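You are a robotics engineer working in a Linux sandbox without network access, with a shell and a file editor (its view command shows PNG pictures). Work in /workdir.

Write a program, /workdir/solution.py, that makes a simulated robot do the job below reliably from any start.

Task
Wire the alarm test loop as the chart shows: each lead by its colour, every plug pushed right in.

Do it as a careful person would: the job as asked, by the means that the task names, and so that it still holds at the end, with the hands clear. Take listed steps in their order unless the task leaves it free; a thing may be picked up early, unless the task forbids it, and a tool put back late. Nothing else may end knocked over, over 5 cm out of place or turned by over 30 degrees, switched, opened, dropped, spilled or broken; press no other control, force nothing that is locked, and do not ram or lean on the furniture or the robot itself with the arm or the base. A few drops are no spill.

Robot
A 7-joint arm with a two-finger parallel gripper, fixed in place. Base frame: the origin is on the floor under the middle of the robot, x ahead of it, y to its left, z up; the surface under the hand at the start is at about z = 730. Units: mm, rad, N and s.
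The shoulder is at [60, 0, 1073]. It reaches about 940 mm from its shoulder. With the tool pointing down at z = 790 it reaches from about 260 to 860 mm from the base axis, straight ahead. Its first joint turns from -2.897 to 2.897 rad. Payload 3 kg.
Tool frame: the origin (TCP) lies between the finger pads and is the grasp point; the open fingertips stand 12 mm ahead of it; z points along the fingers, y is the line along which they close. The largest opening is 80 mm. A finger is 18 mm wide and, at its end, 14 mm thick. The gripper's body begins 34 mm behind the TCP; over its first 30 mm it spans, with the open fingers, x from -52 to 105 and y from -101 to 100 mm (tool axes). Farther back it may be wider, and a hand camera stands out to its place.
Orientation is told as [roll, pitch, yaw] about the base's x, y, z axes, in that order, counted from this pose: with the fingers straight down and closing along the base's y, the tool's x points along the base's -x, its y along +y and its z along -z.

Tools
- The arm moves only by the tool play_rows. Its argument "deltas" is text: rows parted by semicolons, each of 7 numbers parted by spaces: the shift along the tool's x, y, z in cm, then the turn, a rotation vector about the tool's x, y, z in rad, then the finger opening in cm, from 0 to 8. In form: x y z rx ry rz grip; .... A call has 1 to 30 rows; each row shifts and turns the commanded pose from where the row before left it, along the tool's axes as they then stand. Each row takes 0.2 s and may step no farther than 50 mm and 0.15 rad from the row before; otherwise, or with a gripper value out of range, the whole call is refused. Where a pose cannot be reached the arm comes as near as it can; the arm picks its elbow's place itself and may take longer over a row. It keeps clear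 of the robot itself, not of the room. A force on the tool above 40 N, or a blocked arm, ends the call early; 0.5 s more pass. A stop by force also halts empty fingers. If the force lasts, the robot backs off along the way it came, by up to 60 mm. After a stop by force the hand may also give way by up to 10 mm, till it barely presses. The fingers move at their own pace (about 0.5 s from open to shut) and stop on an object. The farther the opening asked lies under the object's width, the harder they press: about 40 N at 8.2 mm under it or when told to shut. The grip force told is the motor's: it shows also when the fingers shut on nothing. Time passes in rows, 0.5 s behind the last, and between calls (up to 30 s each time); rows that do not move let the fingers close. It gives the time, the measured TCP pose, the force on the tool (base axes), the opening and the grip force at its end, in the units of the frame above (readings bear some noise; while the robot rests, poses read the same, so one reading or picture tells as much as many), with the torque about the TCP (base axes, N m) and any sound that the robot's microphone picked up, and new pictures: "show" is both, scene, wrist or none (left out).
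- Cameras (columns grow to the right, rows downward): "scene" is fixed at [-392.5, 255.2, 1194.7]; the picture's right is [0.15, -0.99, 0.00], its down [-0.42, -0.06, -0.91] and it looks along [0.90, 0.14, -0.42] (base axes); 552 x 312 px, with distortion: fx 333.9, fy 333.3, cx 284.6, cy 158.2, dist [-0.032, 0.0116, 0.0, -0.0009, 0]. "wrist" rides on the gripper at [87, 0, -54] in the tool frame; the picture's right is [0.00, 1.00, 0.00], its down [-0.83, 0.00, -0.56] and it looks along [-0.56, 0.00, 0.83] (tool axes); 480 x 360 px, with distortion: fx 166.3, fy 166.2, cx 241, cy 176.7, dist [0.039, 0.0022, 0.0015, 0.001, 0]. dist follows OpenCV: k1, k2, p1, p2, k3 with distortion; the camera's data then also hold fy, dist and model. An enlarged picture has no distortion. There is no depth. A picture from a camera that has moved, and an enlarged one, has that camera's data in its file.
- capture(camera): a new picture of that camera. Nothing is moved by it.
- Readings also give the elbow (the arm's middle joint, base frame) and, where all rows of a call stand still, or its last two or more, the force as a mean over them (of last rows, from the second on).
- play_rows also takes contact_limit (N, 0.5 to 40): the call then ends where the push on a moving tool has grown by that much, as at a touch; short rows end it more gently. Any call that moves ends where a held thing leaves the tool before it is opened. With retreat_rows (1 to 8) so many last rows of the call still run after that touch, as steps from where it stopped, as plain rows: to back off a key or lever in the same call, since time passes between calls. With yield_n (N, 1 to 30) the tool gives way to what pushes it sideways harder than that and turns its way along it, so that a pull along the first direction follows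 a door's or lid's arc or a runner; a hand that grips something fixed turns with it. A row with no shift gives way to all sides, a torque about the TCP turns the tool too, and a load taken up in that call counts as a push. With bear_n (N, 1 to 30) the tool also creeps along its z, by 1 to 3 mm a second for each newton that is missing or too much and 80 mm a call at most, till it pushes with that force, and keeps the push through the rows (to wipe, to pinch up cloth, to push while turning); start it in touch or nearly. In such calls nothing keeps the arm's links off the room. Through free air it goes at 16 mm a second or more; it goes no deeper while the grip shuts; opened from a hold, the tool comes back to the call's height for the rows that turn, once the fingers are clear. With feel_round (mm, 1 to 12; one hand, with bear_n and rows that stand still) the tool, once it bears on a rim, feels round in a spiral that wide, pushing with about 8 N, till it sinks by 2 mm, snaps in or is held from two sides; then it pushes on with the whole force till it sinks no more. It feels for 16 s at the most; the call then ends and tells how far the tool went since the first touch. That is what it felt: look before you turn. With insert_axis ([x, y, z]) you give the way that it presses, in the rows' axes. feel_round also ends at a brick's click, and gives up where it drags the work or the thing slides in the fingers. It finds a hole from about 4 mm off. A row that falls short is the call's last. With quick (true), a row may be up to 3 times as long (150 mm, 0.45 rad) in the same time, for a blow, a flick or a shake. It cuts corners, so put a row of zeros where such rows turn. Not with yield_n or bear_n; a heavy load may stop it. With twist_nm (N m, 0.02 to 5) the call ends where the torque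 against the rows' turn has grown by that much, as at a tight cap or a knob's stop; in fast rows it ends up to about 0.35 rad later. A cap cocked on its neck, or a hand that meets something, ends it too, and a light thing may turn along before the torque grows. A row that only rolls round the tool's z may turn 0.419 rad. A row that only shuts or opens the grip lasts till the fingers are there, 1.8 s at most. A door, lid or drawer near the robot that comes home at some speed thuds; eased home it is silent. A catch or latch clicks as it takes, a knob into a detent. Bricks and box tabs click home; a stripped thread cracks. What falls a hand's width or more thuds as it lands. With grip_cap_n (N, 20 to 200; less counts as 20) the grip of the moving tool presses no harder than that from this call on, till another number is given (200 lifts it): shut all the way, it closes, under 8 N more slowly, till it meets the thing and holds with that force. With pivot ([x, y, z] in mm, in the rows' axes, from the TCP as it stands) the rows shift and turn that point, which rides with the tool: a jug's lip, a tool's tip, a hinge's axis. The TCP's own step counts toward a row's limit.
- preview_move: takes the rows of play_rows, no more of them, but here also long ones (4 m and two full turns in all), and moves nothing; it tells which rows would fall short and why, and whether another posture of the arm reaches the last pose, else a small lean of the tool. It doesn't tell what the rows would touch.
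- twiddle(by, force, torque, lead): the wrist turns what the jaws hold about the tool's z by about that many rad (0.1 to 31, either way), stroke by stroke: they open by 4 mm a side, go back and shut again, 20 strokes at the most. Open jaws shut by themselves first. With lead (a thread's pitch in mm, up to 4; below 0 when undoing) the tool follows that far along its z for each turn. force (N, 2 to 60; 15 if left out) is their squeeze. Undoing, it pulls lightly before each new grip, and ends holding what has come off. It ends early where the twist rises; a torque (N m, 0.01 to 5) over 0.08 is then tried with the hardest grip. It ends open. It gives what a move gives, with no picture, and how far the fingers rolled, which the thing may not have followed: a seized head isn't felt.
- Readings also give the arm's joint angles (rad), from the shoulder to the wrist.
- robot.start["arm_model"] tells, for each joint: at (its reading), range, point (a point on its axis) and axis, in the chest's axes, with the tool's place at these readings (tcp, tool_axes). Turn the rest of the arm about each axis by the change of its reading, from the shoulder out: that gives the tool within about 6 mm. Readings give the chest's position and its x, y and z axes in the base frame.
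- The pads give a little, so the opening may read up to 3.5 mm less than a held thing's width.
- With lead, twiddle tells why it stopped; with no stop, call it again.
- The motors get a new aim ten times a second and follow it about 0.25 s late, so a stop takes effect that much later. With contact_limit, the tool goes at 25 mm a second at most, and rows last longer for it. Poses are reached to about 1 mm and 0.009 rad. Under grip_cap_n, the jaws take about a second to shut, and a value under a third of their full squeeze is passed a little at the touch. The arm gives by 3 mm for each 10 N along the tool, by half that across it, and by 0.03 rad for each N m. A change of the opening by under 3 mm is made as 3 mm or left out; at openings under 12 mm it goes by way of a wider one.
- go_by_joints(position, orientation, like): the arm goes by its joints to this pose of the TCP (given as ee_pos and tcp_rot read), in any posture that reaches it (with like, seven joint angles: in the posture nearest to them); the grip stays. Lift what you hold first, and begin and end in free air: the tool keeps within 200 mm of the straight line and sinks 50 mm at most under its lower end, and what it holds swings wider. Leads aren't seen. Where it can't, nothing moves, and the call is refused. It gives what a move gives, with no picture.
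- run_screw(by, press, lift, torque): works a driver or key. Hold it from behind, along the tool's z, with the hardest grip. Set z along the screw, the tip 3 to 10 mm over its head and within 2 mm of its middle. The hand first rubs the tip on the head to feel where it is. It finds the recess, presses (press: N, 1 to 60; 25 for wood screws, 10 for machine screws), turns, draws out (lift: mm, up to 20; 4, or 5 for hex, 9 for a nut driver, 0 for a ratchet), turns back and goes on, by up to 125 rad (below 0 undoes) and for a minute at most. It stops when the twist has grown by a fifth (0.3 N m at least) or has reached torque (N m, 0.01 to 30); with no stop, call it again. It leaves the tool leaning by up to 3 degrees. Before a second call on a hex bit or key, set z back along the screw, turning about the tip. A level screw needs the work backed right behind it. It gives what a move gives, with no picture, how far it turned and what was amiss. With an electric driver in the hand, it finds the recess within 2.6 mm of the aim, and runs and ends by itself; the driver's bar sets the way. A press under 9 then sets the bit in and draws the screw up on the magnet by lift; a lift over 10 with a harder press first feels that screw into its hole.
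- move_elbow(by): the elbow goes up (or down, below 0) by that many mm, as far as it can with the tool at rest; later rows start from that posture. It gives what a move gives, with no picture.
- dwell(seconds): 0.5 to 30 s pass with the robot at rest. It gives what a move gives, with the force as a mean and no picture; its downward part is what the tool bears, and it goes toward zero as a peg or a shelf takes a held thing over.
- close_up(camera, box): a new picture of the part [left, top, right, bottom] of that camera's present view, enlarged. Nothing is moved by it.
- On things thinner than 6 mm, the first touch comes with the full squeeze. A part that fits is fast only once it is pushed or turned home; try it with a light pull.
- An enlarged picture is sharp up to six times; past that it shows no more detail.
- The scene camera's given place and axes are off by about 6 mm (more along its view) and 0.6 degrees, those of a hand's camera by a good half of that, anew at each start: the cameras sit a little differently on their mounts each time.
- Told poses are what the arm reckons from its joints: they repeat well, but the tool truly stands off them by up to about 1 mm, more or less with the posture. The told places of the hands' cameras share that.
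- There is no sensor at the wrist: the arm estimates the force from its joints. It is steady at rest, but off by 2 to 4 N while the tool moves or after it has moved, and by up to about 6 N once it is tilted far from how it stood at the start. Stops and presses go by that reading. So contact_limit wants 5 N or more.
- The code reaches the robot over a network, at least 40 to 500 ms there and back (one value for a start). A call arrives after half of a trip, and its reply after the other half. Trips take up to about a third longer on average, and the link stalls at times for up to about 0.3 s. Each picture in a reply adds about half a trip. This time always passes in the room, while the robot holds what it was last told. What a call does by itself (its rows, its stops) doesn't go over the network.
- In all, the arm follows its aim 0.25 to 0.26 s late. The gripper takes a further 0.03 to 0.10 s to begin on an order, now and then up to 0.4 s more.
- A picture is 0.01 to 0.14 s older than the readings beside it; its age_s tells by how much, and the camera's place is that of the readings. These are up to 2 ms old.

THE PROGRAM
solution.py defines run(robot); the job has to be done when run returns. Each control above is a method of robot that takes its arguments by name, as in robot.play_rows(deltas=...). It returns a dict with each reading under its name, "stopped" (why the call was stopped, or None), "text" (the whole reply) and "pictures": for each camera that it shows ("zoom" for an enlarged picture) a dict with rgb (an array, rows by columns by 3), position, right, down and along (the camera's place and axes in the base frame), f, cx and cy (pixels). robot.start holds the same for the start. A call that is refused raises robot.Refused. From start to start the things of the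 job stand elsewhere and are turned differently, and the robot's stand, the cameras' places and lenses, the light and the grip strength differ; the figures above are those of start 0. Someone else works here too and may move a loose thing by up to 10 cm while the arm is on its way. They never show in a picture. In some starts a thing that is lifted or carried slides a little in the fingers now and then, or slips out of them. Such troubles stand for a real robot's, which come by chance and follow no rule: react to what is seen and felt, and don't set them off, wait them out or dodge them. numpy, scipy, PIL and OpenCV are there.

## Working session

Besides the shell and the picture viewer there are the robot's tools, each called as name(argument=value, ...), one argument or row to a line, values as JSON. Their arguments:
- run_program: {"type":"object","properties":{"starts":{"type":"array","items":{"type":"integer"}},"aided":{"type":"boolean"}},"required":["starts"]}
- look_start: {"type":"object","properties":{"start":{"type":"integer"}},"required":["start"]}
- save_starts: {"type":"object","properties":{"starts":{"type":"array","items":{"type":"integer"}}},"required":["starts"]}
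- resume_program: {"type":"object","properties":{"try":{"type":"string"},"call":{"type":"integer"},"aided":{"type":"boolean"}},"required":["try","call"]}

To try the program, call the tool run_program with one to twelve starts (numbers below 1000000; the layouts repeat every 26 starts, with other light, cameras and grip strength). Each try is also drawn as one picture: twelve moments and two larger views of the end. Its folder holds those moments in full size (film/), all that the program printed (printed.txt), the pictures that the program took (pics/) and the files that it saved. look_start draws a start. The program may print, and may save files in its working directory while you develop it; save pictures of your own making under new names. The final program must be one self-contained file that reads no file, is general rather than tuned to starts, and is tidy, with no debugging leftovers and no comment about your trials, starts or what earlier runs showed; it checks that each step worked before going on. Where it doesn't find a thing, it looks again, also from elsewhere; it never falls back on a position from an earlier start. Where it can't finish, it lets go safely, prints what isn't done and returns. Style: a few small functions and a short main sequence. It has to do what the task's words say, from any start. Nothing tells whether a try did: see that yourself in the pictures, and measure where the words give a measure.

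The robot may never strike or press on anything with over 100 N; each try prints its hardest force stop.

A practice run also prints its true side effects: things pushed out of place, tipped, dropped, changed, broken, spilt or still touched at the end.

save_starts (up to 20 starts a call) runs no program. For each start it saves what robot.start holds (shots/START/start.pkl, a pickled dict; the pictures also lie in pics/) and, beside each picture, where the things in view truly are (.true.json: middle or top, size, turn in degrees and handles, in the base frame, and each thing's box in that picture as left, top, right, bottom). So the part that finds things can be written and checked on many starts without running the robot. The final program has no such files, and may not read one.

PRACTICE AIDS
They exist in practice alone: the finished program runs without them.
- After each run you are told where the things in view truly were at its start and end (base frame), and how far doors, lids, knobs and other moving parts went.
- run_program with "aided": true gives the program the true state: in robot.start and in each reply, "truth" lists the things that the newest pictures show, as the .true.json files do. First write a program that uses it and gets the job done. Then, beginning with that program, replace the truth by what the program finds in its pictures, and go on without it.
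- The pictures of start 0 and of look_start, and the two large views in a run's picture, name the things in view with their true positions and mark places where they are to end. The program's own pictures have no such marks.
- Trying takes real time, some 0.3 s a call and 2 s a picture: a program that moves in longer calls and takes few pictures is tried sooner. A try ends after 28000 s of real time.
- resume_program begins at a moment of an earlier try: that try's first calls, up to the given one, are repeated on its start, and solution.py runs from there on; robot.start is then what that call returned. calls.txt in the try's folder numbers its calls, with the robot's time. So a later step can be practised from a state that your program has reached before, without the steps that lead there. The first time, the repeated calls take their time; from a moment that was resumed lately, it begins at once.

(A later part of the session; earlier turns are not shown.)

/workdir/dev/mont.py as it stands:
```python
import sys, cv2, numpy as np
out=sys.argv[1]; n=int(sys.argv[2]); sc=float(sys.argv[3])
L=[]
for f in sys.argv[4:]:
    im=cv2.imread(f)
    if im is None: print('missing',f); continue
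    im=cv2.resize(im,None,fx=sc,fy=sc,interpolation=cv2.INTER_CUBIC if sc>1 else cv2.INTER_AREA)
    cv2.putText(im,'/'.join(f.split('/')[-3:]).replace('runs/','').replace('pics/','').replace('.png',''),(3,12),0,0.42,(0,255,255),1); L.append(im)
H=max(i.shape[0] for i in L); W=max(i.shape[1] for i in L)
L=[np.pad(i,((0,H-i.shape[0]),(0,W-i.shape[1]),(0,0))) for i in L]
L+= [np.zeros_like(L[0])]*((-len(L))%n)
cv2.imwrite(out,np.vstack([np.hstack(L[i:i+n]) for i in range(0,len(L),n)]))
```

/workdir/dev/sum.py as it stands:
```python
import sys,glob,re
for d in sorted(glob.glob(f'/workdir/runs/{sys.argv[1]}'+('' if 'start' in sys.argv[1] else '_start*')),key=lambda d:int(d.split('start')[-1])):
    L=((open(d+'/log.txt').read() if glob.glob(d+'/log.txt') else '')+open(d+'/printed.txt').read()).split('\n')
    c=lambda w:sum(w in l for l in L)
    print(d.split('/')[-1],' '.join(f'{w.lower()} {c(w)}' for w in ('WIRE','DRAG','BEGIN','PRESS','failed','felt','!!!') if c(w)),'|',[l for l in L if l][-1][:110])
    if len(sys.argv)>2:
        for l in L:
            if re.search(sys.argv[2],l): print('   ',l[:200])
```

run_program(
  starts=[3,104,105,106,108,109,110,111,112,113,114,115],
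)

```text
start 3: the program ran to its end; ended at 919 s after 498 calls; force stops 0; side effects: none; picture: runs/029_start3/film.png
truly, at the start (base frame, mm): red lead middle [359.0, 435.0, 733.0]; red plug middle [125.0, 469.0, 737.0], turned 82.0 degrees; red plug middle [592.0, 399.0, 737.0], turned 81.0 degrees; yellow lead middle [391.0, 340.0, 733.0]; yellow plug middle [160.0, 382.0, 737.0], turned 85.0 degrees; yellow plug middle [621.0, 296.0, 737.0], turned 82.0 degrees; green lead middle [518.0, 350.0, 733.0]; green plug middle [283.0, 378.0, 737.0], turned 83.0 degrees; green plug middle [752.0, 324.0, 737.0], turned 85.0 degrees; blue lead middle [406.0, 368.0, 735.0]; blue plug middle [179.0, 339.0, 737.0], turned 85.0 degrees; blue plug middle [597.0, 490.0, 737.0], turned 137.0 degrees; orange lead middle [444.0, 469.0, 733.0]; orange plug middle [210.0, 505.0, 737.0], turned 82.0 degrees; orange plug middle [677.0, 436.0, 737.0], turned 82.0 degrees
truly, at the end (base frame, mm): red lead middle [326.0, 426.0, 741.0]; red plug middle [489.0, 516.0, 761.0], turned 0.0 degrees; red plug middle [165.0, 516.0, 761.0], turned -180.0 degrees; yellow lead middle [288.0, 396.0, 742.0]; yellow plug middle [298.0, 516.0, 761.0], turned 0.0 degrees; yellow plug middle [223.0, 516.0, 761.0], turned 180.0 degrees; green lead middle [456.0, 396.0, 746.0]; green plug middle [356.0, 516.0, 761.0], turned -179.0 degrees; green plug middle [564.0, 516.0, 761.0], turned -1.0 degrees; blue lead middle [670.0, 390.0, 743.0]; blue plug middle [697.0, 516.0, 761.0], turned -1.0 degrees; blue plug middle [622.0, 516.0, 761.0], turned -179.0 degrees; orange lead middle [595.0, 427.0, 744.0]; orange plug middle [431.0, 516.0, 761.0], turned -180.0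 degrees; orange plug middle [755.0, 516.0, 761.0], turned 0.0 degrees; yellow dust cap middle [35.0, 370.0, 744.0], turned 0.0 degrees

start 104: the program ran to its end; ended at 899 s after 545 calls; force stops 1, the hardest at 50 N; side effects: none; picture: runs/029_start104/film.png
truly, at the start (base frame, mm): red lead middle [317.0, 433.0, 733.0]; red plug middle [550.0, 471.0, 737.0], turned 100.0 degrees; yellow lead middle [479.0, 298.0, 733.0]; yellow plug middle [243.0, 289.0, 737.0], turned 92.0 degrees; yellow plug middle [715.0, 310.0, 737.0], turned 92.0 degrees; green lead middle [422.0, 487.0, 733.0]; green plug middle [187.0, 478.0, 737.0], turned 93.0 degrees; green plug middle [658.0, 499.0, 737.0], turned 93.0 degrees; blue lead middle [320.0, 343.0, 733.0]; blue plug middle [556.0, 344.0, 737.0], turned 90.0 degrees; orange lead middle [413.0, 411.0, 733.0]; orange plug middle [179.0, 381.0, 737.0], turned 97.0 degrees; orange plug middle [647.0, 443.0, 737.0], turned 97.0 degrees
truly, at the end (base frame, mm): red lead middle [274.0, 427.0, 741.0]; red plug middle [115.0, 516.0, 761.0], turned 0.0 degrees; red plug middle [439.0, 516.0, 761.0], turned -180.0 degrees; yellow lead middle [224.0, 389.0, 742.0]; yellow plug middle [248.0, 516.0, 761.0], turned 1.0 degrees; yellow plug middle [173.0, 516.0, 761.0], turned -180.0 degrees; green lead middle [409.0, 398.0, 744.0]; green plug middle [514.0, 516.0, 761.0], turned -178.0 degrees; green plug middle [306.0, 516.0, 761.0], turned -179.0 degrees; blue lead middle [611.0, 396.0, 741.0]; blue plug middle [647.0, 516.0, 761.0], turned 0.0 degrees; blue plug middle [572.0, 516.0, 761.0], turned -180.0 degrees; orange lead middle [541.0, 421.0, 752.0]; orange plug middle [705.0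, 516.0, 761.0], turned 0.0 degrees; orange plug middle [381.0, 516.0, 761.0], turned -180.0 degrees; yellow dust cap middle [-15.0, 370.0, 744.0], turned 0.0 degrees

start 105: the program ran to its end; ended at 1052 s after 540 calls; force stops 0; side effects: none; picture: runs/029_start105/film.png
truly, at the start (base frame, mm): red lead middle [457.0, 486.0, 733.0]; red plug middle [221.0, 488.0, 737.0], turned 92.0 degrees; red plug middle [693.0, 482.0, 737.0], turned 91.0 degrees; yellow lead middle [516.0, 305.0, 733.0]; yellow plug middle [280.0, 295.0, 737.0], turned 93.0 degrees; yellow plug middle [751.0, 318.0, 737.0], turned 93.0 degrees; green lead middle [378.0, 467.0, 733.0]; green plug middle [143.0, 478.0, 737.0], turned 88.0 degrees; green plug middle [614.0, 464.0, 737.0], turned 88.0 degrees; blue lead middle [395.0, 390.0, 733.0]; blue plug middle [159.0, 395.0, 737.0], turned 89.0 degrees; blue plug middle [631.0, 387.0, 737.0], turned 89.0 degrees; orange lead middle [517.0, 418.0, 733.0]; orange plug middle [281.0, 430.0, 737.0], turned 87.0 degrees; orange plug middle [753.0, 409.0, 737.0], turned 87.0 degrees
truly, at the end (base frame, mm): red lead middle [326.0, 423.0, 743.0]; red plug middle [165.0, 516.0, 761.0], turned -3.0 degrees; red plug middle [489.0, 516.0, 761.0], turned -2.0 degrees; yellow lead middle [265.0, 388.0, 743.0]; yellow plug middle [298.0, 516.0, 761.0], turned 0.0 degrees; yellow plug middle [223.0, 516.0, 761.0], turned 180.0 degrees; green lead middle [455.0, 397.0, 746.0]; green plug middle [564.0, 516.0, 761.0], turned 180.0 degrees; green plug middle [356.0, 516.0, 761.0], turned 0.0 degrees; blue lead middle [669.0, 390.0, 742.0]; blue plug middle [697.0, 516.0, 761.0], turned 0.0 degrees; blue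 plug middle [622.0, 516.0, 761.0], turned 180.0 degrees; orange lead middle [596.0, 426.0, 745.0]; orange plug middle [431.0, 516.0, 761.0], turned 0.0 degrees; orange plug middle [755.0, 516.0, 761.0], turned -180.0 degrees; yellow dust cap middle [35.0, 370.0, 744.0], turned 0.0 degrees

start 106: the program ran to its end; ended at 1191 s after 638 calls; force stops 0; side effects: none; picture: runs/029_start106/film.png
truly, at the start (base frame, mm): red lead middle [489.0, 495.0, 733.0]; red plug middle [253.0, 500.0, 737.0], turned 88.0 degrees; red plug middle [725.0, 487.0, 737.0], turned 88.0 degrees; yellow lead middle [480.0, 301.0, 733.0]; yellow plug middle [244.0, 295.0, 737.0], turned 91.0 degrees; yellow plug middle [716.0, 308.0, 737.0], turned 91.0 degrees; green lead middle [500.0, 387.0, 733.0]; green plug middle [264.0, 377.0, 737.0], turned 93.0 degrees; green plug middle [736.0, 399.0, 737.0], turned 93.0 degrees; blue lead middle [269.0, 453.0, 733.0]; blue plug middle [34.0, 427.0, 737.0], turned 96.0 degrees; blue plug middle [504.0, 475.0, 737.0], turned 93.0 degrees; orange lead middle [403.0, 453.0, 733.0]; orange plug middle [168.0, 431.0, 737.0], turned 96.0 degrees; orange plug middle [638.0, 479.0, 737.0], turned 96.0 degrees; yellow dust cap middle [-15.0, 370.0, 744.0], turned 0.0 degrees
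truly, at the end (base frame, mm): red lead middle [277.0, 421.0, 747.0]; red plug middle [115.0, 516.0, 761.0], turned 0.0 degrees; red plug middle [439.0, 516.0, 761.0], turned -180.0 degrees; yellow lead middle [231.0, 392.0, 740.0]; yellow plug middle [248.0, 516.0, 761.0], turned 0.0 degrees; yellow plug middle [173.0, 516.0, 761.0], turned 180.0 degrees; green lead middle [410.0, 397.0, 744.0]; green plug middle [306.0, 516.0, 761.0], turned 0.0 degrees; green plug middle [514.0, 516.0, 761.0], turned -180.0 degrees; blue lead middle [607.0, 389.0, 742.0]; orange lead middle [545.0, 428.0, 747.0]; orange plug middle [381.0, 516.0, 761.0], turned 0.0 degrees; yellow dust cap middle [-15.0, 370.0, 744.0], turned 0.0 degrees; alarm cover middle [-65.0, 540.0, 752.0], turned 0.0 degrees; grey chamber lid middle [-95.0, 390.0, 736.0], turned 0.0 degrees; teal test button middle [-115.0, 315.0, 736.0], turned 0.0 degrees

start 108: the program ran to its end; ended at 996 s after 533 calls; force stops 0; side effects: none; picture: runs/029_start108/film.png
truly, at the start (base frame, mm): red lead middle [409.0, 401.0, 733.0]; red plug middle [173.0, 389.0, 737.0], turned 93.0 degrees; red plug middle [645.0, 411.0, 737.0], turned 93.0 degrees; yellow lead middle [551.0, 290.0, 733.0]; yellow plug middle [315.0, 299.0, 737.0], turned 87.0 degrees; yellow plug middle [787.0, 284.0, 737.0], turned 88.0 degrees; green lead middle [526.0, 362.0, 733.0]; green plug middle [290.0, 358.0, 737.0], turned 91.0 degrees; green plug middle [762.0, 368.0, 737.0], turned 91.0 degrees; blue lead middle [448.0, 301.0, 733.0]; blue plug middle [213.0, 278.0, 737.0], turned 96.0 degrees; blue plug middle [683.0, 326.0, 737.0], turned 96.0 degrees; orange lead middle [443.0, 474.0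, 733.0]; orange plug middle [207.0, 469.0, 737.0], turned 91.0 degrees; orange plug middle [679.0, 481.0, 737.0], turned 91.0 degrees
truly, at the end (base frame, mm): red lead middle [321.0, 422.0, 747.0]; red plug middle [489.0, 516.0, 761.0], turned 0.0 degrees; red plug middle [165.0, 516.0, 761.0], turned 180.0 degrees; yellow lead middle [271.0, 389.0, 741.0]; yellow plug middle [298.0, 516.0, 761.0], turned 0.0 degrees; yellow plug middle [223.0, 516.0, 761.0], turned 180.0 degrees; green lead middle [462.0, 396.0, 743.0]; green plug middle [356.0, 516.0, 761.0], turned 0.0 degrees; green plug middle [564.0, 516.0, 761.0], turned -180.0 degrees; blue lead middle [655.0, 392.0, 741.0]; blue plug middle [697.0, 516.0, 761.0], turned 0.0 degrees; blue plug middle [622.0, 516.0, 761.0], turned 180.0 degrees; orange lead middle [596.0, 423.0, 748.0]; orange plug middle [755.0, 516.0, 761.0], turned 0.0 degrees; orange plug middle [431.0, 516.0, 761.0], turned 180.0 degrees; yellow dust cap middle [35.0, 370.0, 744.0], turned 0.0 degrees

start 109: the program ran to its end; ended at 936 s after 531 calls; force stops 0; side effects: none; picture: runs/029_start109/film.png
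truly, at the start (base frame, mm): red lead middle [314.0, 516.0, 733.0]; red plug middle [78.0, 516.0, 737.0], turned 89.0 degrees; red plug middle [551.0, 513.0, 737.0], turned 90.0 degrees; yellow lead middle [499.0, 344.0, 733.0]; yellow plug middle [263.0, 351.0, 737.0], turned 89.0 degrees; yellow plug middle [735.0, 340.0, 737.0], turned 89.0 degrees; green lead middle [464.0, 396.0, 733.0]; green plug middle [228.0, 397.0, 737.0], turned 90.0 degrees; green plug middle [700.0, 397.0, 737.0], turned 90.0 degrees; blue lead middle [355.0, 434.0, 733.0]; blue plug middle [119.0, 434.0, 737.0], turned 90.0 degrees; blue plug middle [591.0, 435.0, 737.0], turned 90.0 degrees; orange lead middle [432.0, 540.0, 733.0]; orange plug middle [197.0, 559.0, 737.0], turned 80.0 degrees; orange plug middle [667.0, 548.0, 737.0], turned 93.0 degrees
truly, at the end (base frame, mm): red lead middle [274.0, 474.0, 744.0]; red plug middle [115.0, 566.0, 761.0], turned 0.0 degrees; red plug middle [439.0, 566.0, 761.0], turned -179.0 degrees; yellow lead middle [255.0, 493.0, 739.0]; yellow plug middle [173.0, 566.0, 761.0], turned 0.0 degrees; yellow plug middle [248.0, 566.0, 761.0], turned -180.0 degrees; green lead middle [412.0, 446.0, 743.0]; green plug middle [514.0, 566.0, 761.0], turned 1.0 degrees; green plug middle [306.0, 566.0, 761.0], turned -180.0 degrees; blue lead middle [599.0, 440.0, 741.0]; blue plug middle [572.0, 566.0, 761.0], turned -177.0 degrees; blue plug middle [647.0, 566.0, 761.0], turned -180.0 degrees; orange lead middle [546.0, 473.0, 747.0]; orange plug middle [705.0, 566.0, 761.0], turned 0.0 degrees; orange plug middle [381.0, 566.0, 761.0], turned -180.0 degrees; yellow dust cap middle [-15.0, 420.0, 744.0], turned 0.0 degrees

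start 110: the program ran to its end; ended at 969 s after 541 calls; force stops 0; side effects: none; picture: runs/029_start110/film.png
truly, at the start (base frame, mm): red lead middle [349.0, 424.0, 734.0]; red plug middle [583.0, 395.0, 737.0], turned 86.0 degrees; yellow lead middle [463.0, 315.0, 733.0]; yellow plug middle [228.0, 300.0, 737.0], turned 95.0 degrees; yellow plug middle [698.0, 337.0, 737.0], turned 94.0 degrees; green lead middle [442.0, 428.0, 733.0]; green plug middle [214.0, 486.0, 737.0], turned 76.0 degrees; green plug middle [674.0, 390.0, 737.0], turned 81.0 degrees; blue lead middle [355.0, 324.0, 734.0]; blue plug middle [119.0, 336.0, 737.0], turned 87.0 degrees; blue plug middle [589.0, 295.0, 737.0], turned 80.0 degrees; orange lead middle [459.0, 419.0, 734.0]; orange plug middle [224.0, 431.0, 737.0], turned 91.0 degrees; orange plug middle [688.0, 448.0, 737.0], turned 106.0 degrees
truly, at the end (base frame, mm): red lead middle [277.0, 425.0, 743.0]; red plug middle [439.0, 516.0, 761.0], turned 0.0 degrees; red plug middle [115.0, 516.0, 761.0], turned 180.0 degrees; yellow lead middle [228.0, 391.0, 741.0]; yellow plug middle [248.0, 516.0, 761.0], turned 0.0 degrees; yellow plug middle [173.0, 516.0, 761.0], turned -180.0 degrees; green lead middle [411.0, 396.0, 742.0]; green plug middle [306.0, 516.0, 761.0], turned 0.0 degrees; green plug middle [514.0, 516.0, 761.0], turned -180.0 degrees; blue lead middle [614.0, 388.0, 742.0]; blue plug middle [572.0, 516.0, 761.0], turned 0.0 degrees; blue plug middle [647.0, 516.0, 761.0], turned 180.0 degrees; orange lead middle [545.0, 422.0, 752.0]; orange plug middle [381.0, 516.0, 761.0], turned -180.0 degrees; yellow dust cap middle [-15.0, 370.0, 744.0], turned 0.0 degrees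; alarm cover middle [-65.0, 540.0, 752.0], turned 0.0 degrees

start 111: the program ran to its end; ended at 1023 s after 553 calls; force stops 0; side effects: none; picture: runs/029_start111/film.png
truly, at the start (base frame, mm): red lead middle [269.0, 472.0, 733.0]; red plug middle [33.0, 470.0, 737.0], turned 91.0 degrees; red plug middle [505.0, 474.0, 737.0], turned 90.0 degrees; yellow lead middle [441.0, 307.0, 733.0]; yellow plug middle [205.0, 310.0, 737.0], turned 90.0 degrees; yellow plug middle [677.0, 306.0, 737.0], turned 90.0 degrees; green lead middle [319.0, 386.0, 733.0]; green plug middle [83.0, 392.0, 737.0], turned 89.0 degrees; green plug middle [555.0, 382.0, 737.0], turned 89.0 degrees; blue lead middle [309.0, 336.0, 733.0]; blue plug middle [73.0, 336.0, 737.0], turned 90.0 degrees; blue plug middle [545.0, 337.0, 737.0], turned 90.0 degrees; orange lead middle [382.0, 494.0, 733.0]; orange plug middle [147.0, 496.0, 737.0], turned 93.0 degrees; orange plug middle [618.0, 498.0, 737.0], turned 93.0 degrees; yellow dust cap middle [-65.0, 370.0, 744.0], turned 0.0 degrees
truly, at the end (base frame, mm): red lead middle [227.0, 422.0, 742.0]; red plug middle [65.0, 516.0, 761.0], turned 0.0 degrees; red plug middle [389.0, 516.0, 761.0], turned -180.0 degrees; yellow lead middle [220.0, 420.0, 750.0]; yellow plug middle [198.0, 516.0, 761.0], turned 0.0 degrees; yellow plug middle [123.0, 516.0, 761.0], turned 180.0 degrees; green lead middle [364.0, 397.0, 742.0]; green plug middle [256.0, 516.0, 761.0], turned 0.0 degrees; green plug middle [464.0, 516.0, 761.0], turned 180.0 degrees; blue lead middle [568.0, 389.0, 742.0]; orange lead middle [492.0, 425.0, 745.0]; orange plug middle [331.0, 516.0, 761.0], turned -180.0 degrees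; yellow dust cap middle [-65.0, 370.0, 744.0], turned 0.0 degrees; alarm cover middle [-115.0, 540.0, 752.0], turned 0.0 degrees; grey chamber lid middle [-145.0, 390.0, 736.0], turned 0.0 degrees; teal test button middle [-165.0, 315.0, 736.0], turned 0.0 degrees

start 112: the program ran to its end; ended at 849 s after 476 calls; force stops 1, the hardest at 40 N; side effects: none; picture: runs/029_start112/film.png
truly, at the start (base frame, mm): red lead middle [345.0, 452.0, 733.0]; red plug middle [114.0, 408.0, 737.0], turned 101.0 degrees; red plug middle [577.0, 495.0, 737.0], turned 101.0 degrees; yellow lead middle [504.0, 293.0, 733.0]; yellow plug middle [269.0, 309.0, 737.0], turned 86.0 degrees; yellow plug middle [740.0, 280.0, 737.0], turned 86.0 degrees; green lead middle [483.0, 351.0, 733.0]; green plug middle [249.0, 382.0, 737.0], turned 83.0 degrees; green plug middle [717.0, 322.0, 737.0], turned 83.0 degrees; blue lead middle [342.0, 325.0, 733.0]; blue plug middle [106.0, 323.0, 737.0], turned 91.0 degrees; blue plug middle [578.0, 327.0, 737.0], turned 90.0 degrees; orange lead middle [493.0, 457.0, 733.0]; orange plug middle [262.0, 508.0, 737.0], turned 78.0 degrees; orange plug middle [723.0, 408.0, 737.0], turned 78.0 degrees
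truly, at the end (base frame, mm): red lead middle [276.0, 424.0, 741.0]; red plug middle [115.0, 516.0, 761.0], turned 0.0 degrees; red plug middle [439.0, 516.0, 761.0], turned -180.0 degrees; yellow lead middle [259.0, 409.0, 743.0]; yellow plug middle [248.0, 516.0, 761.0], turned 0.0 degrees; yellow plug middle [173.0, 516.0, 761.0], turned 180.0 degrees; green lead middle [412.0, 396.0, 744.0]; green plug middle [306.0, 516.0, 761.0], turned 0.0 degrees; green plug middle [514.0, 516.0, 761.0], turned -180.0 degrees; blue lead middle [621.0, 390.0, 741.0]; orange lead middle [545.0, 426.0, 742.0]; orange plug middle [381.0, 516.0, 761.0], turned 0.0 degrees; yellow dust cap middle [-15.0, 370.0, 744.0], turned 0.0 degrees; alarm cover middle [-65.0, 540.0, 752.0], turned 0.0 degrees; grey chamber lid middle [-95.0, 390.0, 736.0], turned 0.0 degrees; teal test button middle [-115.0, 315.0, 736.0], turned 0.0 degrees

start 113: the program ran to its end; ended at 1368 s after 701 calls; force stops 0; side effects: none; picture: runs/029_start113/film.png
truly, at the start (base frame, mm): red lead middle [387.0, 448.0, 733.0]; red plug middle [151.0, 432.0, 737.0], turned 94.0 degrees; red plug middle [622.0, 461.0, 737.0], turned 94.0 degrees; yellow lead middle [428.0, 274.0, 733.0]; yellow plug middle [192.0, 275.0, 737.0], turned 90.0 degrees; yellow plug middle [664.0, 274.0, 737.0], turned 90.0 degrees; green lead middle [548.0, 374.0, 733.0]; green plug middle [312.0, 382.0, 737.0], turned 88.0 degrees; green plug middle [784.0, 367.0, 737.0], turned 88.0 degrees; blue lead middle [446.0, 395.0, 733.0]; blue plug middle [210.0, 386.0, 737.0], turned 92.0 degrees; blue plug middle [682.0, 406.0, 737.0], turned 92.0 degrees; orange lead middle [506.0, 481.0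, 733.0]; orange plug middle [270.0, 474.0, 737.0], turned 92.0 degrees; orange plug middle [742.0, 490.0, 737.0], turned 92.0 degrees; alarm cover middle [-15.0, 540.0, 752.0], turned 0.0 degrees
truly, at the end (base frame, mm): red lead middle [333.0, 422.0, 743.0]; red plug middle [165.0, 516.0, 761.0], turned 0.0 degrees; red plug middle [489.0, 516.0, 761.0], turned -179.0 degrees; yellow lead middle [299.0, 395.0, 754.0]; yellow plug middle [298.0, 516.0, 761.0], turned 1.0 degrees; yellow plug middle [223.0, 516.0, 761.0], turned -180.0 degrees; green lead middle [480.0, 410.0, 756.0]; green plug middle [356.0, 516.0, 761.0], turned -179.0 degrees; green plug middle [564.0, 516.0, 761.0], turned -178.0 degrees; blue lead middle [649.0, 390.0, 741.0]; blue plug middle [622.0, 516.0, 761.0], turned 0.0 degrees; blue plug middle [697.0, 516.0, 761.0], turned -180.0 degrees; orange lead middle [601.0, 424.0, 749.0]; orange plug middle [431.0, 516.0, 761.0], turned -178.0 degrees; orange plug middle [755.0, 516.0, 761.0], turned -171.0 degrees; yellow dust cap middle [35.0, 370.0, 744.0], turned 0.0 degrees

start 114: the program ran to its end; ended at 821 s after 480 calls; force stops 0; side effects: none; picture: runs/029_start114/film.png
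truly, at the start (base frame, mm): red lead middle [388.0, 432.0, 734.0]; red plug middle [155.0, 448.0, 737.0], turned 93.0 degrees; red plug middle [620.0, 397.0, 737.0], turned 85.0 degrees; yellow lead middle [542.0, 292.0, 733.0]; yellow plug middle [306.0, 283.0, 737.0], turned 92.0 degrees; yellow plug middle [777.0, 303.0, 737.0], turned 92.0 degrees; green lead middle [540.0, 375.0, 733.0]; green plug middle [304.0, 372.0, 737.0], turned 91.0 degrees; green plug middle [776.0, 379.0, 737.0], turned 91.0 degrees; blue lead middle [352.0, 308.0, 733.0]; blue plug middle [117.0, 284.0, 737.0], turned 96.0 degrees; blue plug middle [587.0, 332.0, 737.0], turned 96.0 degrees; orange lead middle [486.0, 427.0, 733.0]; orange plug middle [250.0, 428.0, 737.0], turned 87.0 degrees; orange plug middle [722.0, 430.0, 737.0], turned 90.0 degrees
truly, at the end (base frame, mm): red lead middle [326.0, 426.0, 741.0]; red plug middle [489.0, 516.0, 761.0], turned 0.0 degrees; red plug middle [165.0, 516.0, 761.0], turned 180.0 degrees; yellow lead middle [272.0, 390.0, 743.0]; yellow plug middle [298.0, 516.0, 761.0], turned 0.0 degrees; yellow plug middle [223.0, 516.0, 761.0], turned 180.0 degrees; green lead middle [462.0, 397.0, 742.0]; green plug middle [356.0, 516.0, 761.0], turned 0.0 degrees; green plug middle [564.0, 516.0, 761.0], turned -180.0 degrees; blue lead middle [656.0, 389.0, 741.0]; blue plug middle [697.0, 516.0, 761.0], turned 0.0 degrees; blue plug middle [622.0, 516.0, 761.0], turned 180.0 degrees; orange lead middle [597.0, 423.0, 749.0]; orange plug middle [755.0, 516.0, 761.0], turned 0.0 degrees; orange plug middle [431.0, 516.0, 761.0], turned -180.0 degrees; yellow dust cap middle [35.0, 370.0, 744.0], turned 0.0 degrees

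start 115: the program ran to its end; ended at 837 s after 483 calls; force stops 0; side effects: none; picture: runs/029_start115/film.png
truly, at the start (base frame, mm): red lead middle [370.0, 415.0, 734.0]; red plug middle [587.0, 492.0, 737.0], turned 125.0 degrees; yellow lead middle [519.0, 295.0, 733.0]; yellow plug middle [284.0, 307.0, 737.0], turned 87.0 degrees; yellow plug middle [755.0, 285.0, 737.0], turned 87.0 degrees; green lead middle [519.0, 352.0, 733.0]; green plug middle [284.0, 372.0, 737.0], turned 85.0 degrees; green plug middle [755.0, 334.0, 737.0], turned 85.0 degrees; blue lead middle [402.0, 321.0, 733.0]; blue plug middle [166.0, 313.0, 737.0], turned 92.0 degrees; blue plug middle [638.0, 331.0, 737.0], turned 92.0 degrees; orange lead middle [509.0, 416.0, 733.0]; orange plug middle [274.0, 430.0, 737.0], turned 86.0 degrees; orange plug middle [745.0, 398.0, 737.0], turned 87.0 degrees
truly, at the end (base frame, mm): red lead middle [326.0, 424.0, 741.0]; red plug middle [165.0, 516.0, 761.0], turned 0.0 degrees; red plug middle [489.0, 516.0, 761.0], turned -179.0 degrees; yellow lead middle [265.0, 389.0, 742.0]; yellow plug middle [298.0, 516.0, 761.0], turned 0.0 degrees; yellow plug middle [223.0, 516.0, 761.0], turned -180.0 degrees; green lead middle [462.0, 396.0, 743.0]; green plug middle [356.0, 516.0, 761.0], turned 0.0 degrees; green plug middle [564.0, 516.0, 761.0], turned -179.0 degrees; blue lead middle [672.0, 390.0, 742.0]; blue plug middle [697.0, 516.0, 761.0], turned 1.0 degrees; blue plug middle [622.0, 516.0, 761.0], turned -179.0 degrees; orange lead middle [596.0, 427.0, 742.0]; orange plug middle [431.0, 516.0, 761.0], turned 0.0 degrees; orange plug middle [755.0, 516.0, 761.0], turned -179.0 degrees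; yellow dust cap middle [35.0, 370.0, 744.0], turned 0.0 degrees
```

```bash
cd /workdir; python3 dev/sum.py 029 'failed|no snap|way (None|False)|ANEW|PRESS|hooked|!!!.*F[ ;(]|!!!.*F at|thud' | cut -c1-170; grep -B6 -A3 'F at' runs/029_start104/log.txt runs/029_start112/log.txt | cut -d/ -f3- | cut -c1-200
```

```text
029_start3 wire 10 drag 1 | 918 gaps [0.0 -0.6 -0.7 -0.5 -0.9 -0.5 -0.5 -1.4 -1.7 -1.1]
029_start104 wire 12 drag 1 failed 2 !!! 2 | 899 gaps [0.3 -0.3 -0.4 -0.0 -0.7 -0.1 -0.5 -1.8 -1.8 -1.4]
    266 way None
    266 failed None
    544 !!! {'stopped': 'stopped in row 8: F at 50 N ; '} [517.4 403.3 823.8] [8.7 4.2 -2.6]
    544 failed stopped in row 8: the force on the tool passed its limit at 50 N (the readings are from after the stop); the commanded pose is now the measured one
029_start105 wire 12 drag 2 | 1052 gaps [-0.3 -0.9 -0.9 -0.7 -1.1 -0.8 -0.6 -1.9 -2.4 -1.6]
029_start106 wire 14 drag 3 press 1 felt 2 !!! 5 | 1191 gaps [-0.5 -0.9 -1.1 -0.6 -1.4 -0.8 -0.4 -1.2 -1.4 -1.0]
    334 no snap
    346 #6 PRESS_IN c0.0 z40 [90.0 15.0 0.0] 24 0 0.29
    873 #17 PLUG_ANEW c0.0 z40 [90.0 15.0 0.0] 24 8 blue [-139.3 -158.0] -162.31
029_start108 wire 10 drag 3 felt 1 !!! 2 | 995 gaps [-0.1 -1.1 -1.0 -0.4 -1.0 -0.6 -0.2 -1.5 -1.8 -1.0]
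029_start109 wire 10 drag 1 !!! 2 | 936 gaps [-0.8 -1.3 -1.4 -0.6 -1.4 -0.9 -0.9 -1.8 -2.0 -1.2]
    264 #4 PLUG_ANEW c0.0 z40 [90.0 15.0 0.0] 24 1 yellow [133.1 -176.0] -20.45
029_start110 wire 11 drag 3 felt 1 !!! 4 | 969 gaps [-0.6 -1.2 -1.2 -0.6 -1.2 -0.6 -0.6 -1.8 -1.8 -1.1]
029_start111 wire 10 drag 3 press 1 !!! 1 | 1022 gaps [-0.6 -0.9 -1.2 -0.4 -0.9 -0.6 -0.3 -1.5 -1.3 -0.6]
    133 no snap
    145 #2 PRESS_IN c0.0 z40 [90.0 15.0 0.0] 24 0 1.03
029_start112 wire 10 felt 1 !!! 4 | 849 gaps [-0.5 -1.2 -1.4 -1.0 -1.6 -1.1 -0.5 -1.4 -1.6 -1.1]
    248 !!! {'stopped': 'stopped in row 1: F at 40 N ; '} [362.6 372.4 749.5] [-0.5 -2.0 1.9]
029_start113 wire 16 drag 3 failed 3 felt 1 !!! 9 | 1367 gaps [-0.1 -1.0 -0.9 -0.7 -1.4 -0.9 -0.6 -1.8 -1.9 -1.4]
    590 #11 PLUG_ANEW c0.0 z40 [90.0 15.0 0.0] 24 8 blue [-133.1 -176.0] -159.55
    764 failed stopped in row 8: the force on the tool changed by as much as was asked; the commanded pose now lies on the row's line, as far along as the tool got
    843 way False
    875 failed None
    950 way None
    983 failed None
    1124 no snap
029_start114 wire 10 felt 1 !!! 2 | 821 gaps [-0.9 -1.7 -1.7 -0.4 -1.4 -1.0 -0.0 -1.2 -1.7 -1.1]
029_start115 wire 10 felt 2 !!! 5 | 836 gaps [-0.4 -1.2 -1.2 -0.7 -1.3 -0.9 -0.4 -1.5 -1.7 -1.2]
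log.txt-528 seat 0 1.09 0.74 0.97
log.txt-528 seat 1 0.63 0.69 0.99
log.txt-528 #9 WIRE yellow [141.3 -128.5] -2.20 c2.6 z18 [-2.2 10.0 0.0] 26 2
log.txt-535 again [1.7 -0.2 0.0] 1.00
log.txt-538 down [-0.0 0.5 -0.2] [0.1 0.8 1.1]
log.txt-540 gap 12.90
log.txt:544 !!! {'stopped': 'stopped in row 8: F at 50 N ; '} [517.4 403.3 823.8] [8.7 4.2 -2.6]
log.txt-544 failed stopped in row 8: the force on the tool passed its limit at 50 N (the readings are from after the stop); the commanded pose is now the measured one
log.txt-570 #10 WIRE yellow [139.0 -136.0] 0.00 c2.6 z18 [0.0 10.0 0.0] 26 2
log.txt-576 again [1.7 -0.8 -0.0] 1.00
--
log.txt-221   push 12.40 of 24.89 [0.9 -10.6 -0.4] 0.00 snap
log.txt-222   push 12.50 of 24.89 [-3.6 -18.8 2.2] 0.00 None
log.txt-223   push 12.60 of 24.89 [-6.4 -24.9 1.9] 0.03 None
log.txt-234 #3 WIRE orange [-51.5 -146.4] 172.83 c2.6 z18 [172.8 10.0 0.0] 26 4
log.txt-242 again [-0.6 -1.1 -0.0] 1.00
log.txt-246 down [0.8 -0.2 -0.4] [0.2 -0.6 1.4]
log.txt:248 !!! {'stopped': 'stopped in row 1: F at 40 N ; '} [362.6 372.4 749.5] [-0.5 -2.0 1.9]
log.txt-248 gap 12.80
log.txt-256 in hand [-8.7 0.0 14.4] 3.88 was [-1.7 0.0 13.0] 10.00 0.98
log.txt-256 way (30.0, np.float64(0.0))
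```

```bash
cd /workdir && for s in 113 106; do grep -vE ' push | seat |FIRM' runs/029_start$s/log.txt | awk '$1>300 && $1<1135' | grep -E '#|!!!|again|in hand|failed|felt|no snap' | cut -c1-125 | head -64; echo; done; python3 dev/mont.py dev/m.png 2 0.85 runs/029_start104/b0[6-9].png runs/029_start104/b10.png runs/029_start113/b1[0-8].png
```

```text
314 #5 DRAG [-129.5 -93.1 14.6] [90.0 6.0] [38.3 -92.4 0.0]
331 !!! {'stopped': "stopped in row 17: the force on the tool changed by as much as was asked; the commanded pose now lies on
348 #6 WIRE green [315.0 -162.2] -2.25 c1.4 z15 [-2.3 10.0 0.0] 26 6 green [-266.1 -176.0] -159.55
356 again [-1.5 0.1 0.0] 0.97
399 in hand [-5.0 -0.2 9.1] 7.80 was [-2.7 0.0 7.7] 10.00 0.98
426 #7 WIRE green [-261.1 -168.5] 172.24 c1.4 z15 [172.2 10.0 0.0] 26 3
434 again [-0.2 -1.1 -0.0] 0.97
446 in hand [-7.8 -0.3 11.3] 7.32 was [-2.5 0.0 8.4] 10.00 0.99
472 #8 WIRE blue [212.2 -114.0] 4.41 c2.3 z16 [4.4 20.0 0.0] 26 8 blue [-133.1 -176.0] -159.55
481 again [0.6 -0.0 -0.0] 0.99
522 in hand [-3.1 0.1 10.9] 17.61 was [-2.2 0.0 10.1] 20.00 0.99
547 #9 WIRE blue [-156.0 -137.0] -180.00 c3.7 z18 [-180.0 10.0 0.0] 26 7
554 again [-3.7 -2.2 -0.0] 0.89
558 !!! {'stopped': "stopped in row 14: the force on the tool changed by as much as was asked; the commanded pose now lies on
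568 #10 WIRE blue [-154.9 -139.0] -172.16 c3.6 z18 [-172.2 10.0 0.0] 26 7
576 again [-2.3 -2.3 -0.1] 0.90
580 !!! {'stopped': "stopped in row 14: the force on the tool changed by as much as was asked; the commanded pose now lies on
590 #11 PLUG_ANEW c0.0 z40 [90.0 15.0 0.0] 24 8 blue [-133.1 -176.0] -159.55
604 !!! {'heard': 'pop'} [698.6 447.3 768.6] [0.3 1.4 -0.1]
640 in hand [-3.5 -0.3 9.7] 13.13 was [-2.4 0.0 9.5] 15.00 0.98
667 #12 WIRE blue [-144.2 -164.2] -166.59 c12.7 z20 [-202.6 25.0 0.0] 40 7
675 again [-1.1 0.0 0.1] 0.94
689 in hand [1.8 -0.5 14.6] 26.02 was [0.3 0.0 15.4] 25.00 0.96
715 #13 DRAG [-123.1 -140.8 14.6] [15.0 6.0] [15.3 -37.0 0.0]
745 #14 WIRE orange [-168.8 -152.0] 173.00 c5.2 z16 [173.0 25.0 -14.0] 21 9 orange [-79.4 -164.0] -161.40
752 again [0.0 -1.2 0.0] 1.00
764 !!! {'stopped': "stopped in row 8: the force on the tool changed by as much as was asked; the commanded pose now lies on 
764 failed stopped in row 8: the force on the tool changed by as much as was asked; the commanded pose now lies on the row's 
792 #15 WIRE orange [-174.6 -156.6] 152.26 c6.4 z20 [152.3 25.0 -14.0] 26 9 orange [-79.4 -164.0] -161.40
799 again [-4.2 0.5 0.0] 0.92
843 in hand [6.6 -0.8 14.0] 8.32 was [-0.3 0.0 14.1] 25.00 0.77
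875 failed None
902 #16 WIRE orange [185.2 -128.8] -16.08 c5.2 z16 [-16.1 25.0 -14.0] 21 9 orange [-79.4 -164.0] -161.40
909 again [5.0 -1.9 0.0] 0.91
950 in hand [7.4 0.2 6.1] 38.37 was [-1.5 0.0 11.6] 25.00 0.98
983 failed None
992 !!! {'stopped': "stopped in row 15: the force on the tool changed by as much as was asked; the commanded pose now lies on
1010 #17 WIRE orange [-221.3 -155.0] 154.58 c4.7 z16 [154.6 25.0 -14.0] 26 9 orange [-83.2 -152.0] -163.23
1018 again [-0.3 -0.5 -0.0] 1.00
1062 in hand [-1.0 0.4 8.2] 24.77 was [-2.1 0.0 10.3] 25.00 0.99
1066 !!! {'stopped': "stopped in row 8: the force on the tool changed by as much as was asked; the commanded pose now lies on
1072 !!! {'stopped': 'stopped in row 2: it sank and bears again, or is held from two sides; '} [753.7 487.5 768.4] [-2.4 -5.4
1072 felt 15.30 [-2.4 -5.4 0.6] None
1091 #18 WIRE orange [-81.1 -158.5] 134.59 c2.7 z18 [134.6 10.0 0.0] 26 4
1097 again [0.2 -0.5 -0.0] 1.00
1110 in hand [-51.1 1.6 43.9] -22.65 was [-2.1 0.0 11.0] 10.00 0.88
1124 no snap

323 in hand [3.3 1.3 7.3] -0.27 was [-1.8 0.0 12.4] 10.00 0.98
334 no snap
346 #6 PRESS_IN c0.0 z40 [90.0 15.0 0.0] 24 0 0.29
379 #7 WIRE red [70.9 -152.9] -13.91 c2.7 z18 [-13.9 10.0 0.0] 26 5
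387 again [0.8 0.1 0.0] 0.99
400 in hand [-4.5 1.5 12.5] 8.00 was [-2.0 0.0 11.3] 10.00 0.99
426 #8 WIRE green [317.7 -121.6] 3.22 c1.4 z15 [3.2 10.0 0.0] 26 6 green [-266.1 -176.0] -159.55
433 again [-1.2 -0.1 -0.0] 0.97
476 in hand [-5.1 1.6 8.7] 7.95 was [-2.6 0.0 8.0] 10.00 0.98
503 #9 WIRE green [-259.1 -152.0] -155.37 c1.4 z15 [-155.4 10.0 0.0] 26 3
511 again [-3.7 -2.5 0.0] 0.94
525 in hand [-1.0 1.4 7.1] 17.47 was [-2.4 0.0 8.9] 10.00 0.98
551 #10 WIRE orange [209.5 -80.2] 30.68 c4.3 z16 [42.7 25.0 0.0] 32 9 orange [-75.1 -176.0] -159.55
558 again [-0.3 0.5 -0.0] 1.00
600 in hand [2.0 1.8 5.8] 23.67 was [-2.2 0.0 10.1] 25.00 0.99
605 !!! {'stopped': "stopped in row 13: the force on the tool changed by as much as was asked; the commanded pose now lies on
616 !!! {'stopped': 'stopped in row 2: it sank and bears again, or is held from two sides; '} [704.9 489.3 767.7] [-0.9 -8.4 
616 felt 14.42 [-0.9 -8.4 0.2] None
636 #11 WIRE orange [-69.0 -169.0] -180.00 c2.8 z18 [-180.0 10.0 0.0] 26 4
644 again [-0.0 -0.6 0.0] 1.00
657 in hand [-2.6 1.3 11.1] 7.54 was [-2.1 0.0 11.0] 10.00 0.99
682 #12 WIRE blue [-308.0 -85.2] 170.58 c11.0 z19 [134.6 20.0 0.0] 40 8 blue [-141.2 -152.0] -163.23
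689 again [-0.4 -0.3 0.0] 0.99
734 in hand [4.2 1.7 13.0] 17.54 was [-0.7 0.0 14.2] 20.00 0.97
760 #13 WIRE blue [-155.3 -112.7] 173.19 c3.2 z18 [173.2 10.0 0.0] 26 7
767 again [-1.3 -1.4 -0.1] 0.93
788 #14 WIRE blue [-154.0 -114.1] 174.94 c3.1 z18 [174.9 10.0 0.0] 26 7
795 again [-1.5 -1.6 -0.0] 0.94
816 #15 WIRE blue [-155.0 -115.0] -180.00 c3.1 z18 [-180.0 10.0 0.0] 26 7
824 again [-0.7 -2.2 -0.1] 0.94
845 #16 WIRE blue [-154.0 -115.0] -180.00 c3.1 z18 [-180.0 10.0 0.0] 26 7
852 again [-0.9 -2.0 -0.1] 0.94
873 #17 PLUG_ANEW c0.0 z40 [90.0 15.0 0.0] 24 8 blue [-139.3 -158.0] -162.31
887 !!! {'heard': 'pop'} [646.2 446.2 768.4] [0.7 -0.8 -0.4]
924 in hand [-3.7 1.2 10.9] 12.45 was [-2.4 0.0 9.5] 15.00 0.99
929 !!! {'stopped': "stopped in row 13: the force on the tool changed by as much as was asked; the commanded pose now lies on
936 !!! {'stopped': 'stopped in row 2: it sank and bears again, or is held from two sides; '} [646.9 490.9 770.1] [1.1 -6.6 -
936 felt 21.73 [1.1 -6.6 -0.9] None
955 #18 WIRE blue [-127.4 -129.3] -142.60 c2.9 z18 [-142.6 10.0 0.0] 26 7
964 again [-2.9 -6.7 -0.1] 0.90
978 in hand [2.9 2.0 3.7] 24.50 was [-1.8 0.0 12.7] 10.00 0.99
```

View /workdir/dev/m.png

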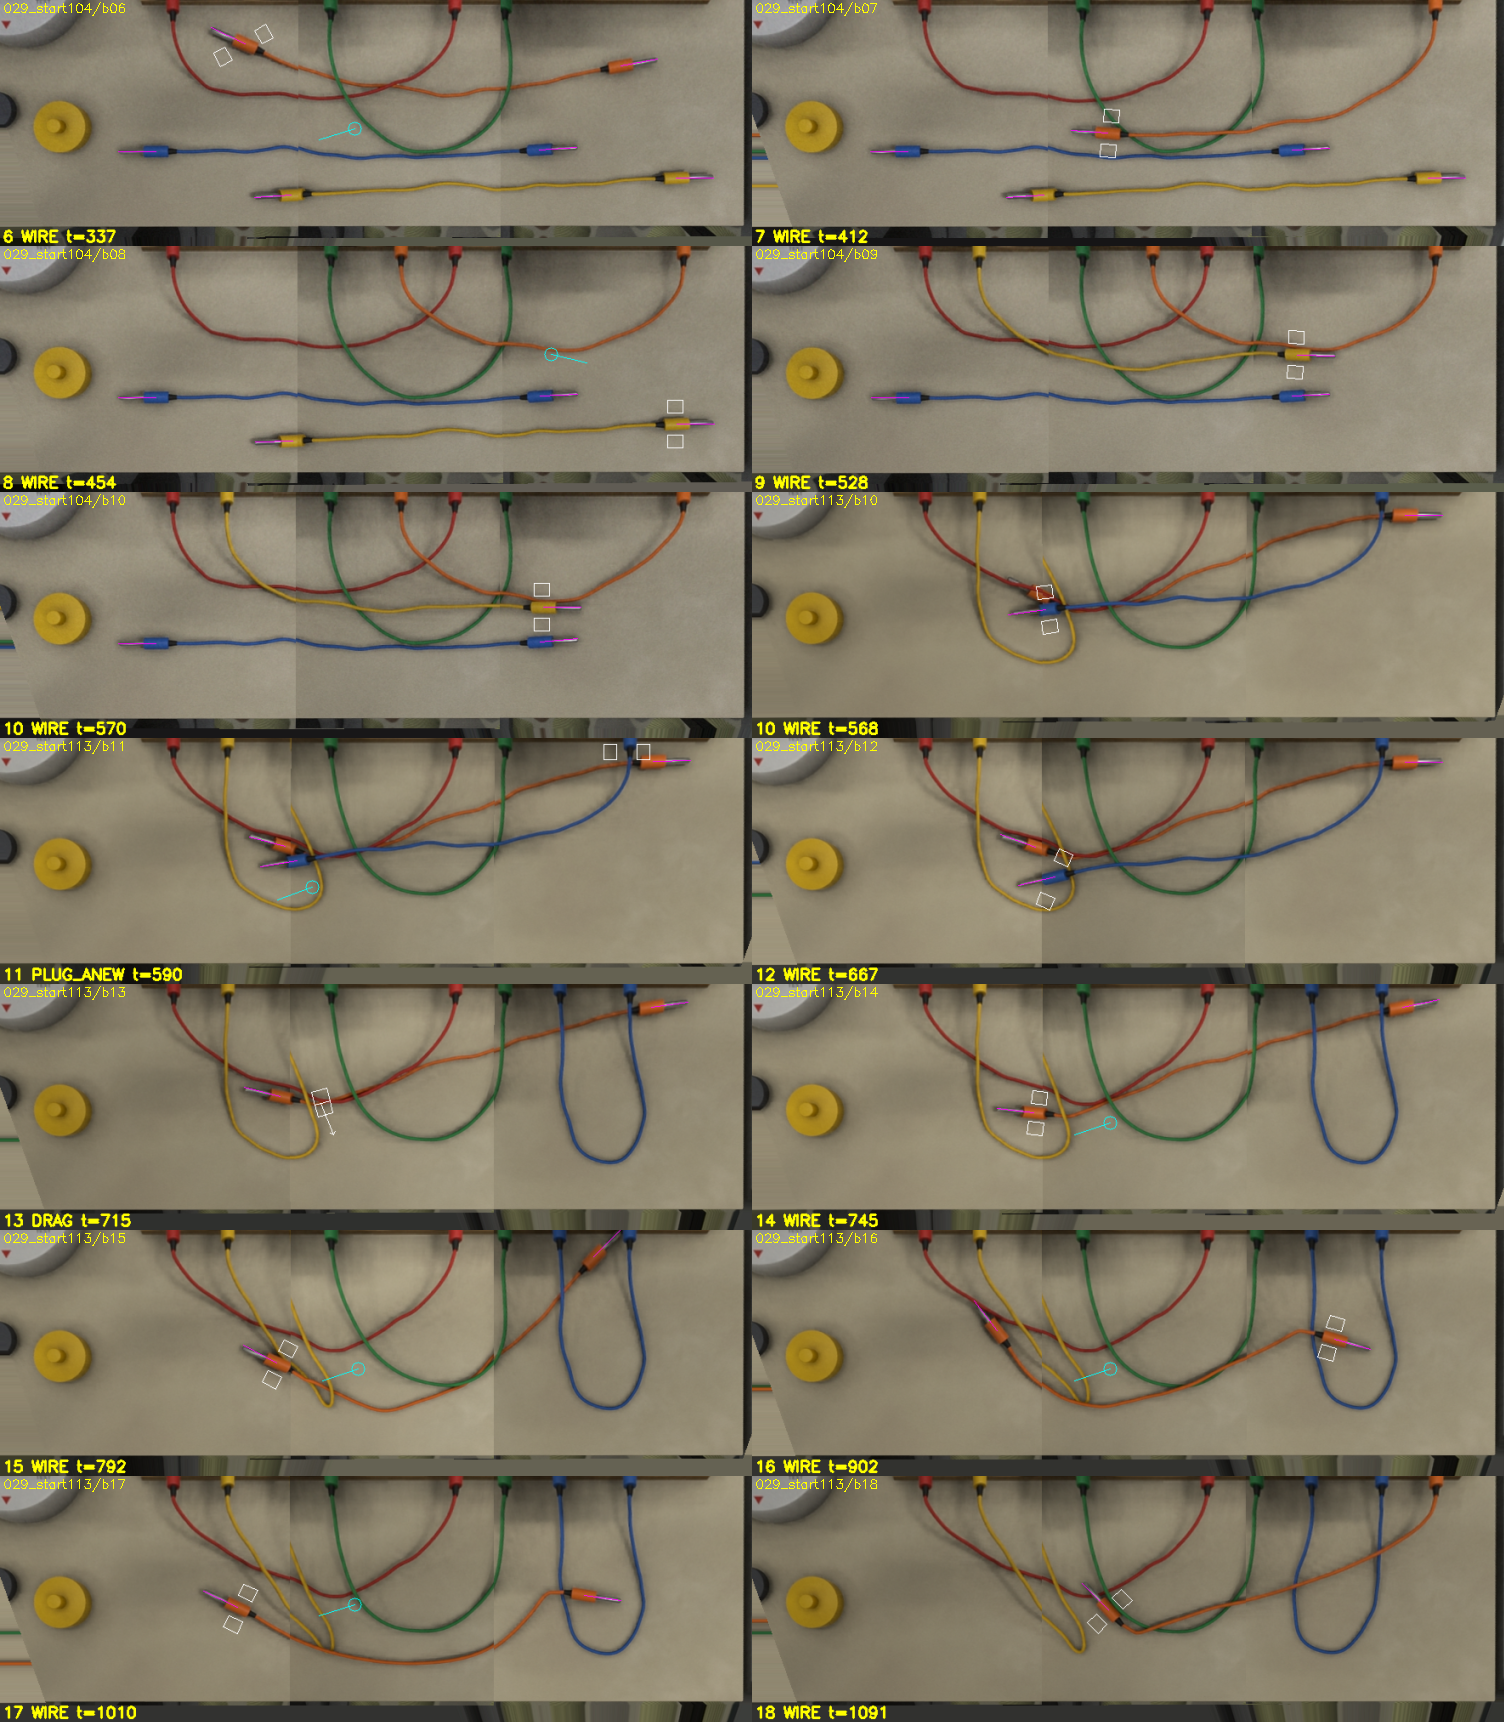

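```bash
cd /workdir && awk '$1>=1091 && $1<1145' runs/029_start113/log.txt | cut -c1-150; awk '$1>760 && $1<860' runs/029_start106/log.txt | grep -E 'gap|down'; grep -h 'in hand' runs/02[689]_*/log.txt | python3 -c "
import sys,re,numpy as np
R=[]
for l in sys.stdin:
    v=[float(x) for x in re.findall(r'-?\d+\.\d+',l)]
    R.append([v[0]-v[4],v[1],v[2]-v[6],v[3]-v[7],v[8],v[0],v[2]])
R=np.array(R); print(len(R)); print(np.percentile(R,[0,0.5,1,5,50,95,99,99.5,100],axis=0).round(2))
"; ls runs/029_start113/pics | head -3; cat dev/pic_at.py; python3 dev/pic_at.py 029_start113 1108 1112;  python3 dev/pic_at.py 029_start106 765 770; python3 dev/pic_at.py 029_start104 533 537; python3 dev/pic_at.py 029_start113 841 845
```

```text
1091 #18 WIRE orange [-81.1 -158.5] 134.59 c2.7 z18 [134.6 10.0 0.0] 26 4
1097 again [0.2 -0.5 -0.0] 1.00
1101 down [0.4 0.4 -1.0] [-0.4 0.6 0.8]
1102 gap 12.50
1110 in hand [-51.1 1.6 43.9] -22.65 was [-2.1 0.0 11.0] 10.00 0.88
1110 way (30.0, np.float64(0.0))
1116 entered 17.98 [-0.8 -2.1 -1.2]
1116   push 0.00 of 20.02 [0.9 -1.4 -0.5] 0.00 None
1117   push 4.10 of 20.02 [1.4 -1.9 0.2] 0.00 None
1118   push 7.10 of 20.02 [1.8 -1.8 0.3] 0.00 None
1120   push 10.30 of 20.02 [0.4 -1.5 -1.0] 0.00 None
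1120   push 12.20 of 20.02 [1.4 -0.8 -2.1] 0.00 None
1122   push 15.70 of 20.02 [1.8 -1.6 -0.8] 0.00 None
1122   push 18.80 of 20.02 [2.6 -2.1 -0.4] 0.00 None
1124   push 20.60 of 20.02 [1.5 -1.6 -1.2] 0.00 None
1124 no snap
1136 #19 WIRE orange [-32.7 -71.8] 82.88 c2.7 z18 [82.9 10.0 0.0] 26 4
1142 again [-0.2 0.7 -0.0] 1.00
771 down [0.0 -0.0 -0.1] [0.0 0.6 2.2]
777 gap 14.80
799 down [0.3 0.8 -0.4] [1.9 0.8 2.0]
804 gap 14.60
828 down [0.1 -0.4 0.1] [0.6 -0.9 1.8]
834 gap 14.80
856 down [-0.4 0.7 0.2] [0.6 0.1 1.2]
331
[[-49.    -0.8  -10.5  -32.65   0.77 -51.1    3.7 ]
 [ -7.68  -0.8   -7.7  -16.     0.91  -9.52   5.42]
 [ -6.91  -0.7   -5.99 -15.03   0.95  -8.49   6.03]
 [ -3.75  -0.4   -3.95  -8.12   0.97  -6.     7.  ]
 [ -0.8    0.6    0.4   -2.2    0.99  -2.9   10.3 ]
 [  4.45   1.7    2.3    3.26   0.99   2.9   14.45]
 [  6.9    2.     3.07  10.3    1.     5.37  15.84]
 [  7.14   2.04   3.44  11.68   1.     6.54  16.24]
 [  8.9    2.1   32.9   14.5    1.     7.4   43.9 ]]
000_scene.json
000_scene.png
000_wrist.json
import sys,glob,json,re
# usage: run t0 t1 -> picture files taken between
d='runs/'+sys.argv[1]; t0,t1=map(float,sys.argv[2:4])
calls=[l.split() for l in open(d+'/calls.txt')]
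pics=sorted(p for p in glob.glob(d+'/pics/*.png'))
shots=[c for c in calls if c[3] in('capture','close_up')]
pics=[p for p in pics if not p.split('/')[-1].startswith('000')]
assert len(shots)==len(pics),(len(shots),len(pics))
print(' '.join(p for c,p in zip(shots,pics) if t0<=float(c[1])<=t1))
runs/029_start113/pics/567_zoom.png
runs/029_start106/pics/434_zoom.png
runs/029_start104/pics/336_zoom.png
runs/029_start113/pics/472_zoom.png
```

```bash
cd /workdir && python3 dev/mont.py dev/m.png 2 1 runs/029_start113/pics/567_zoom.png runs/029_start106/pics/434_zoom.png runs/029_start104/pics/336_zoom.png runs/029_start113/pics/472_zoom.png
```

```text
(no output)
```

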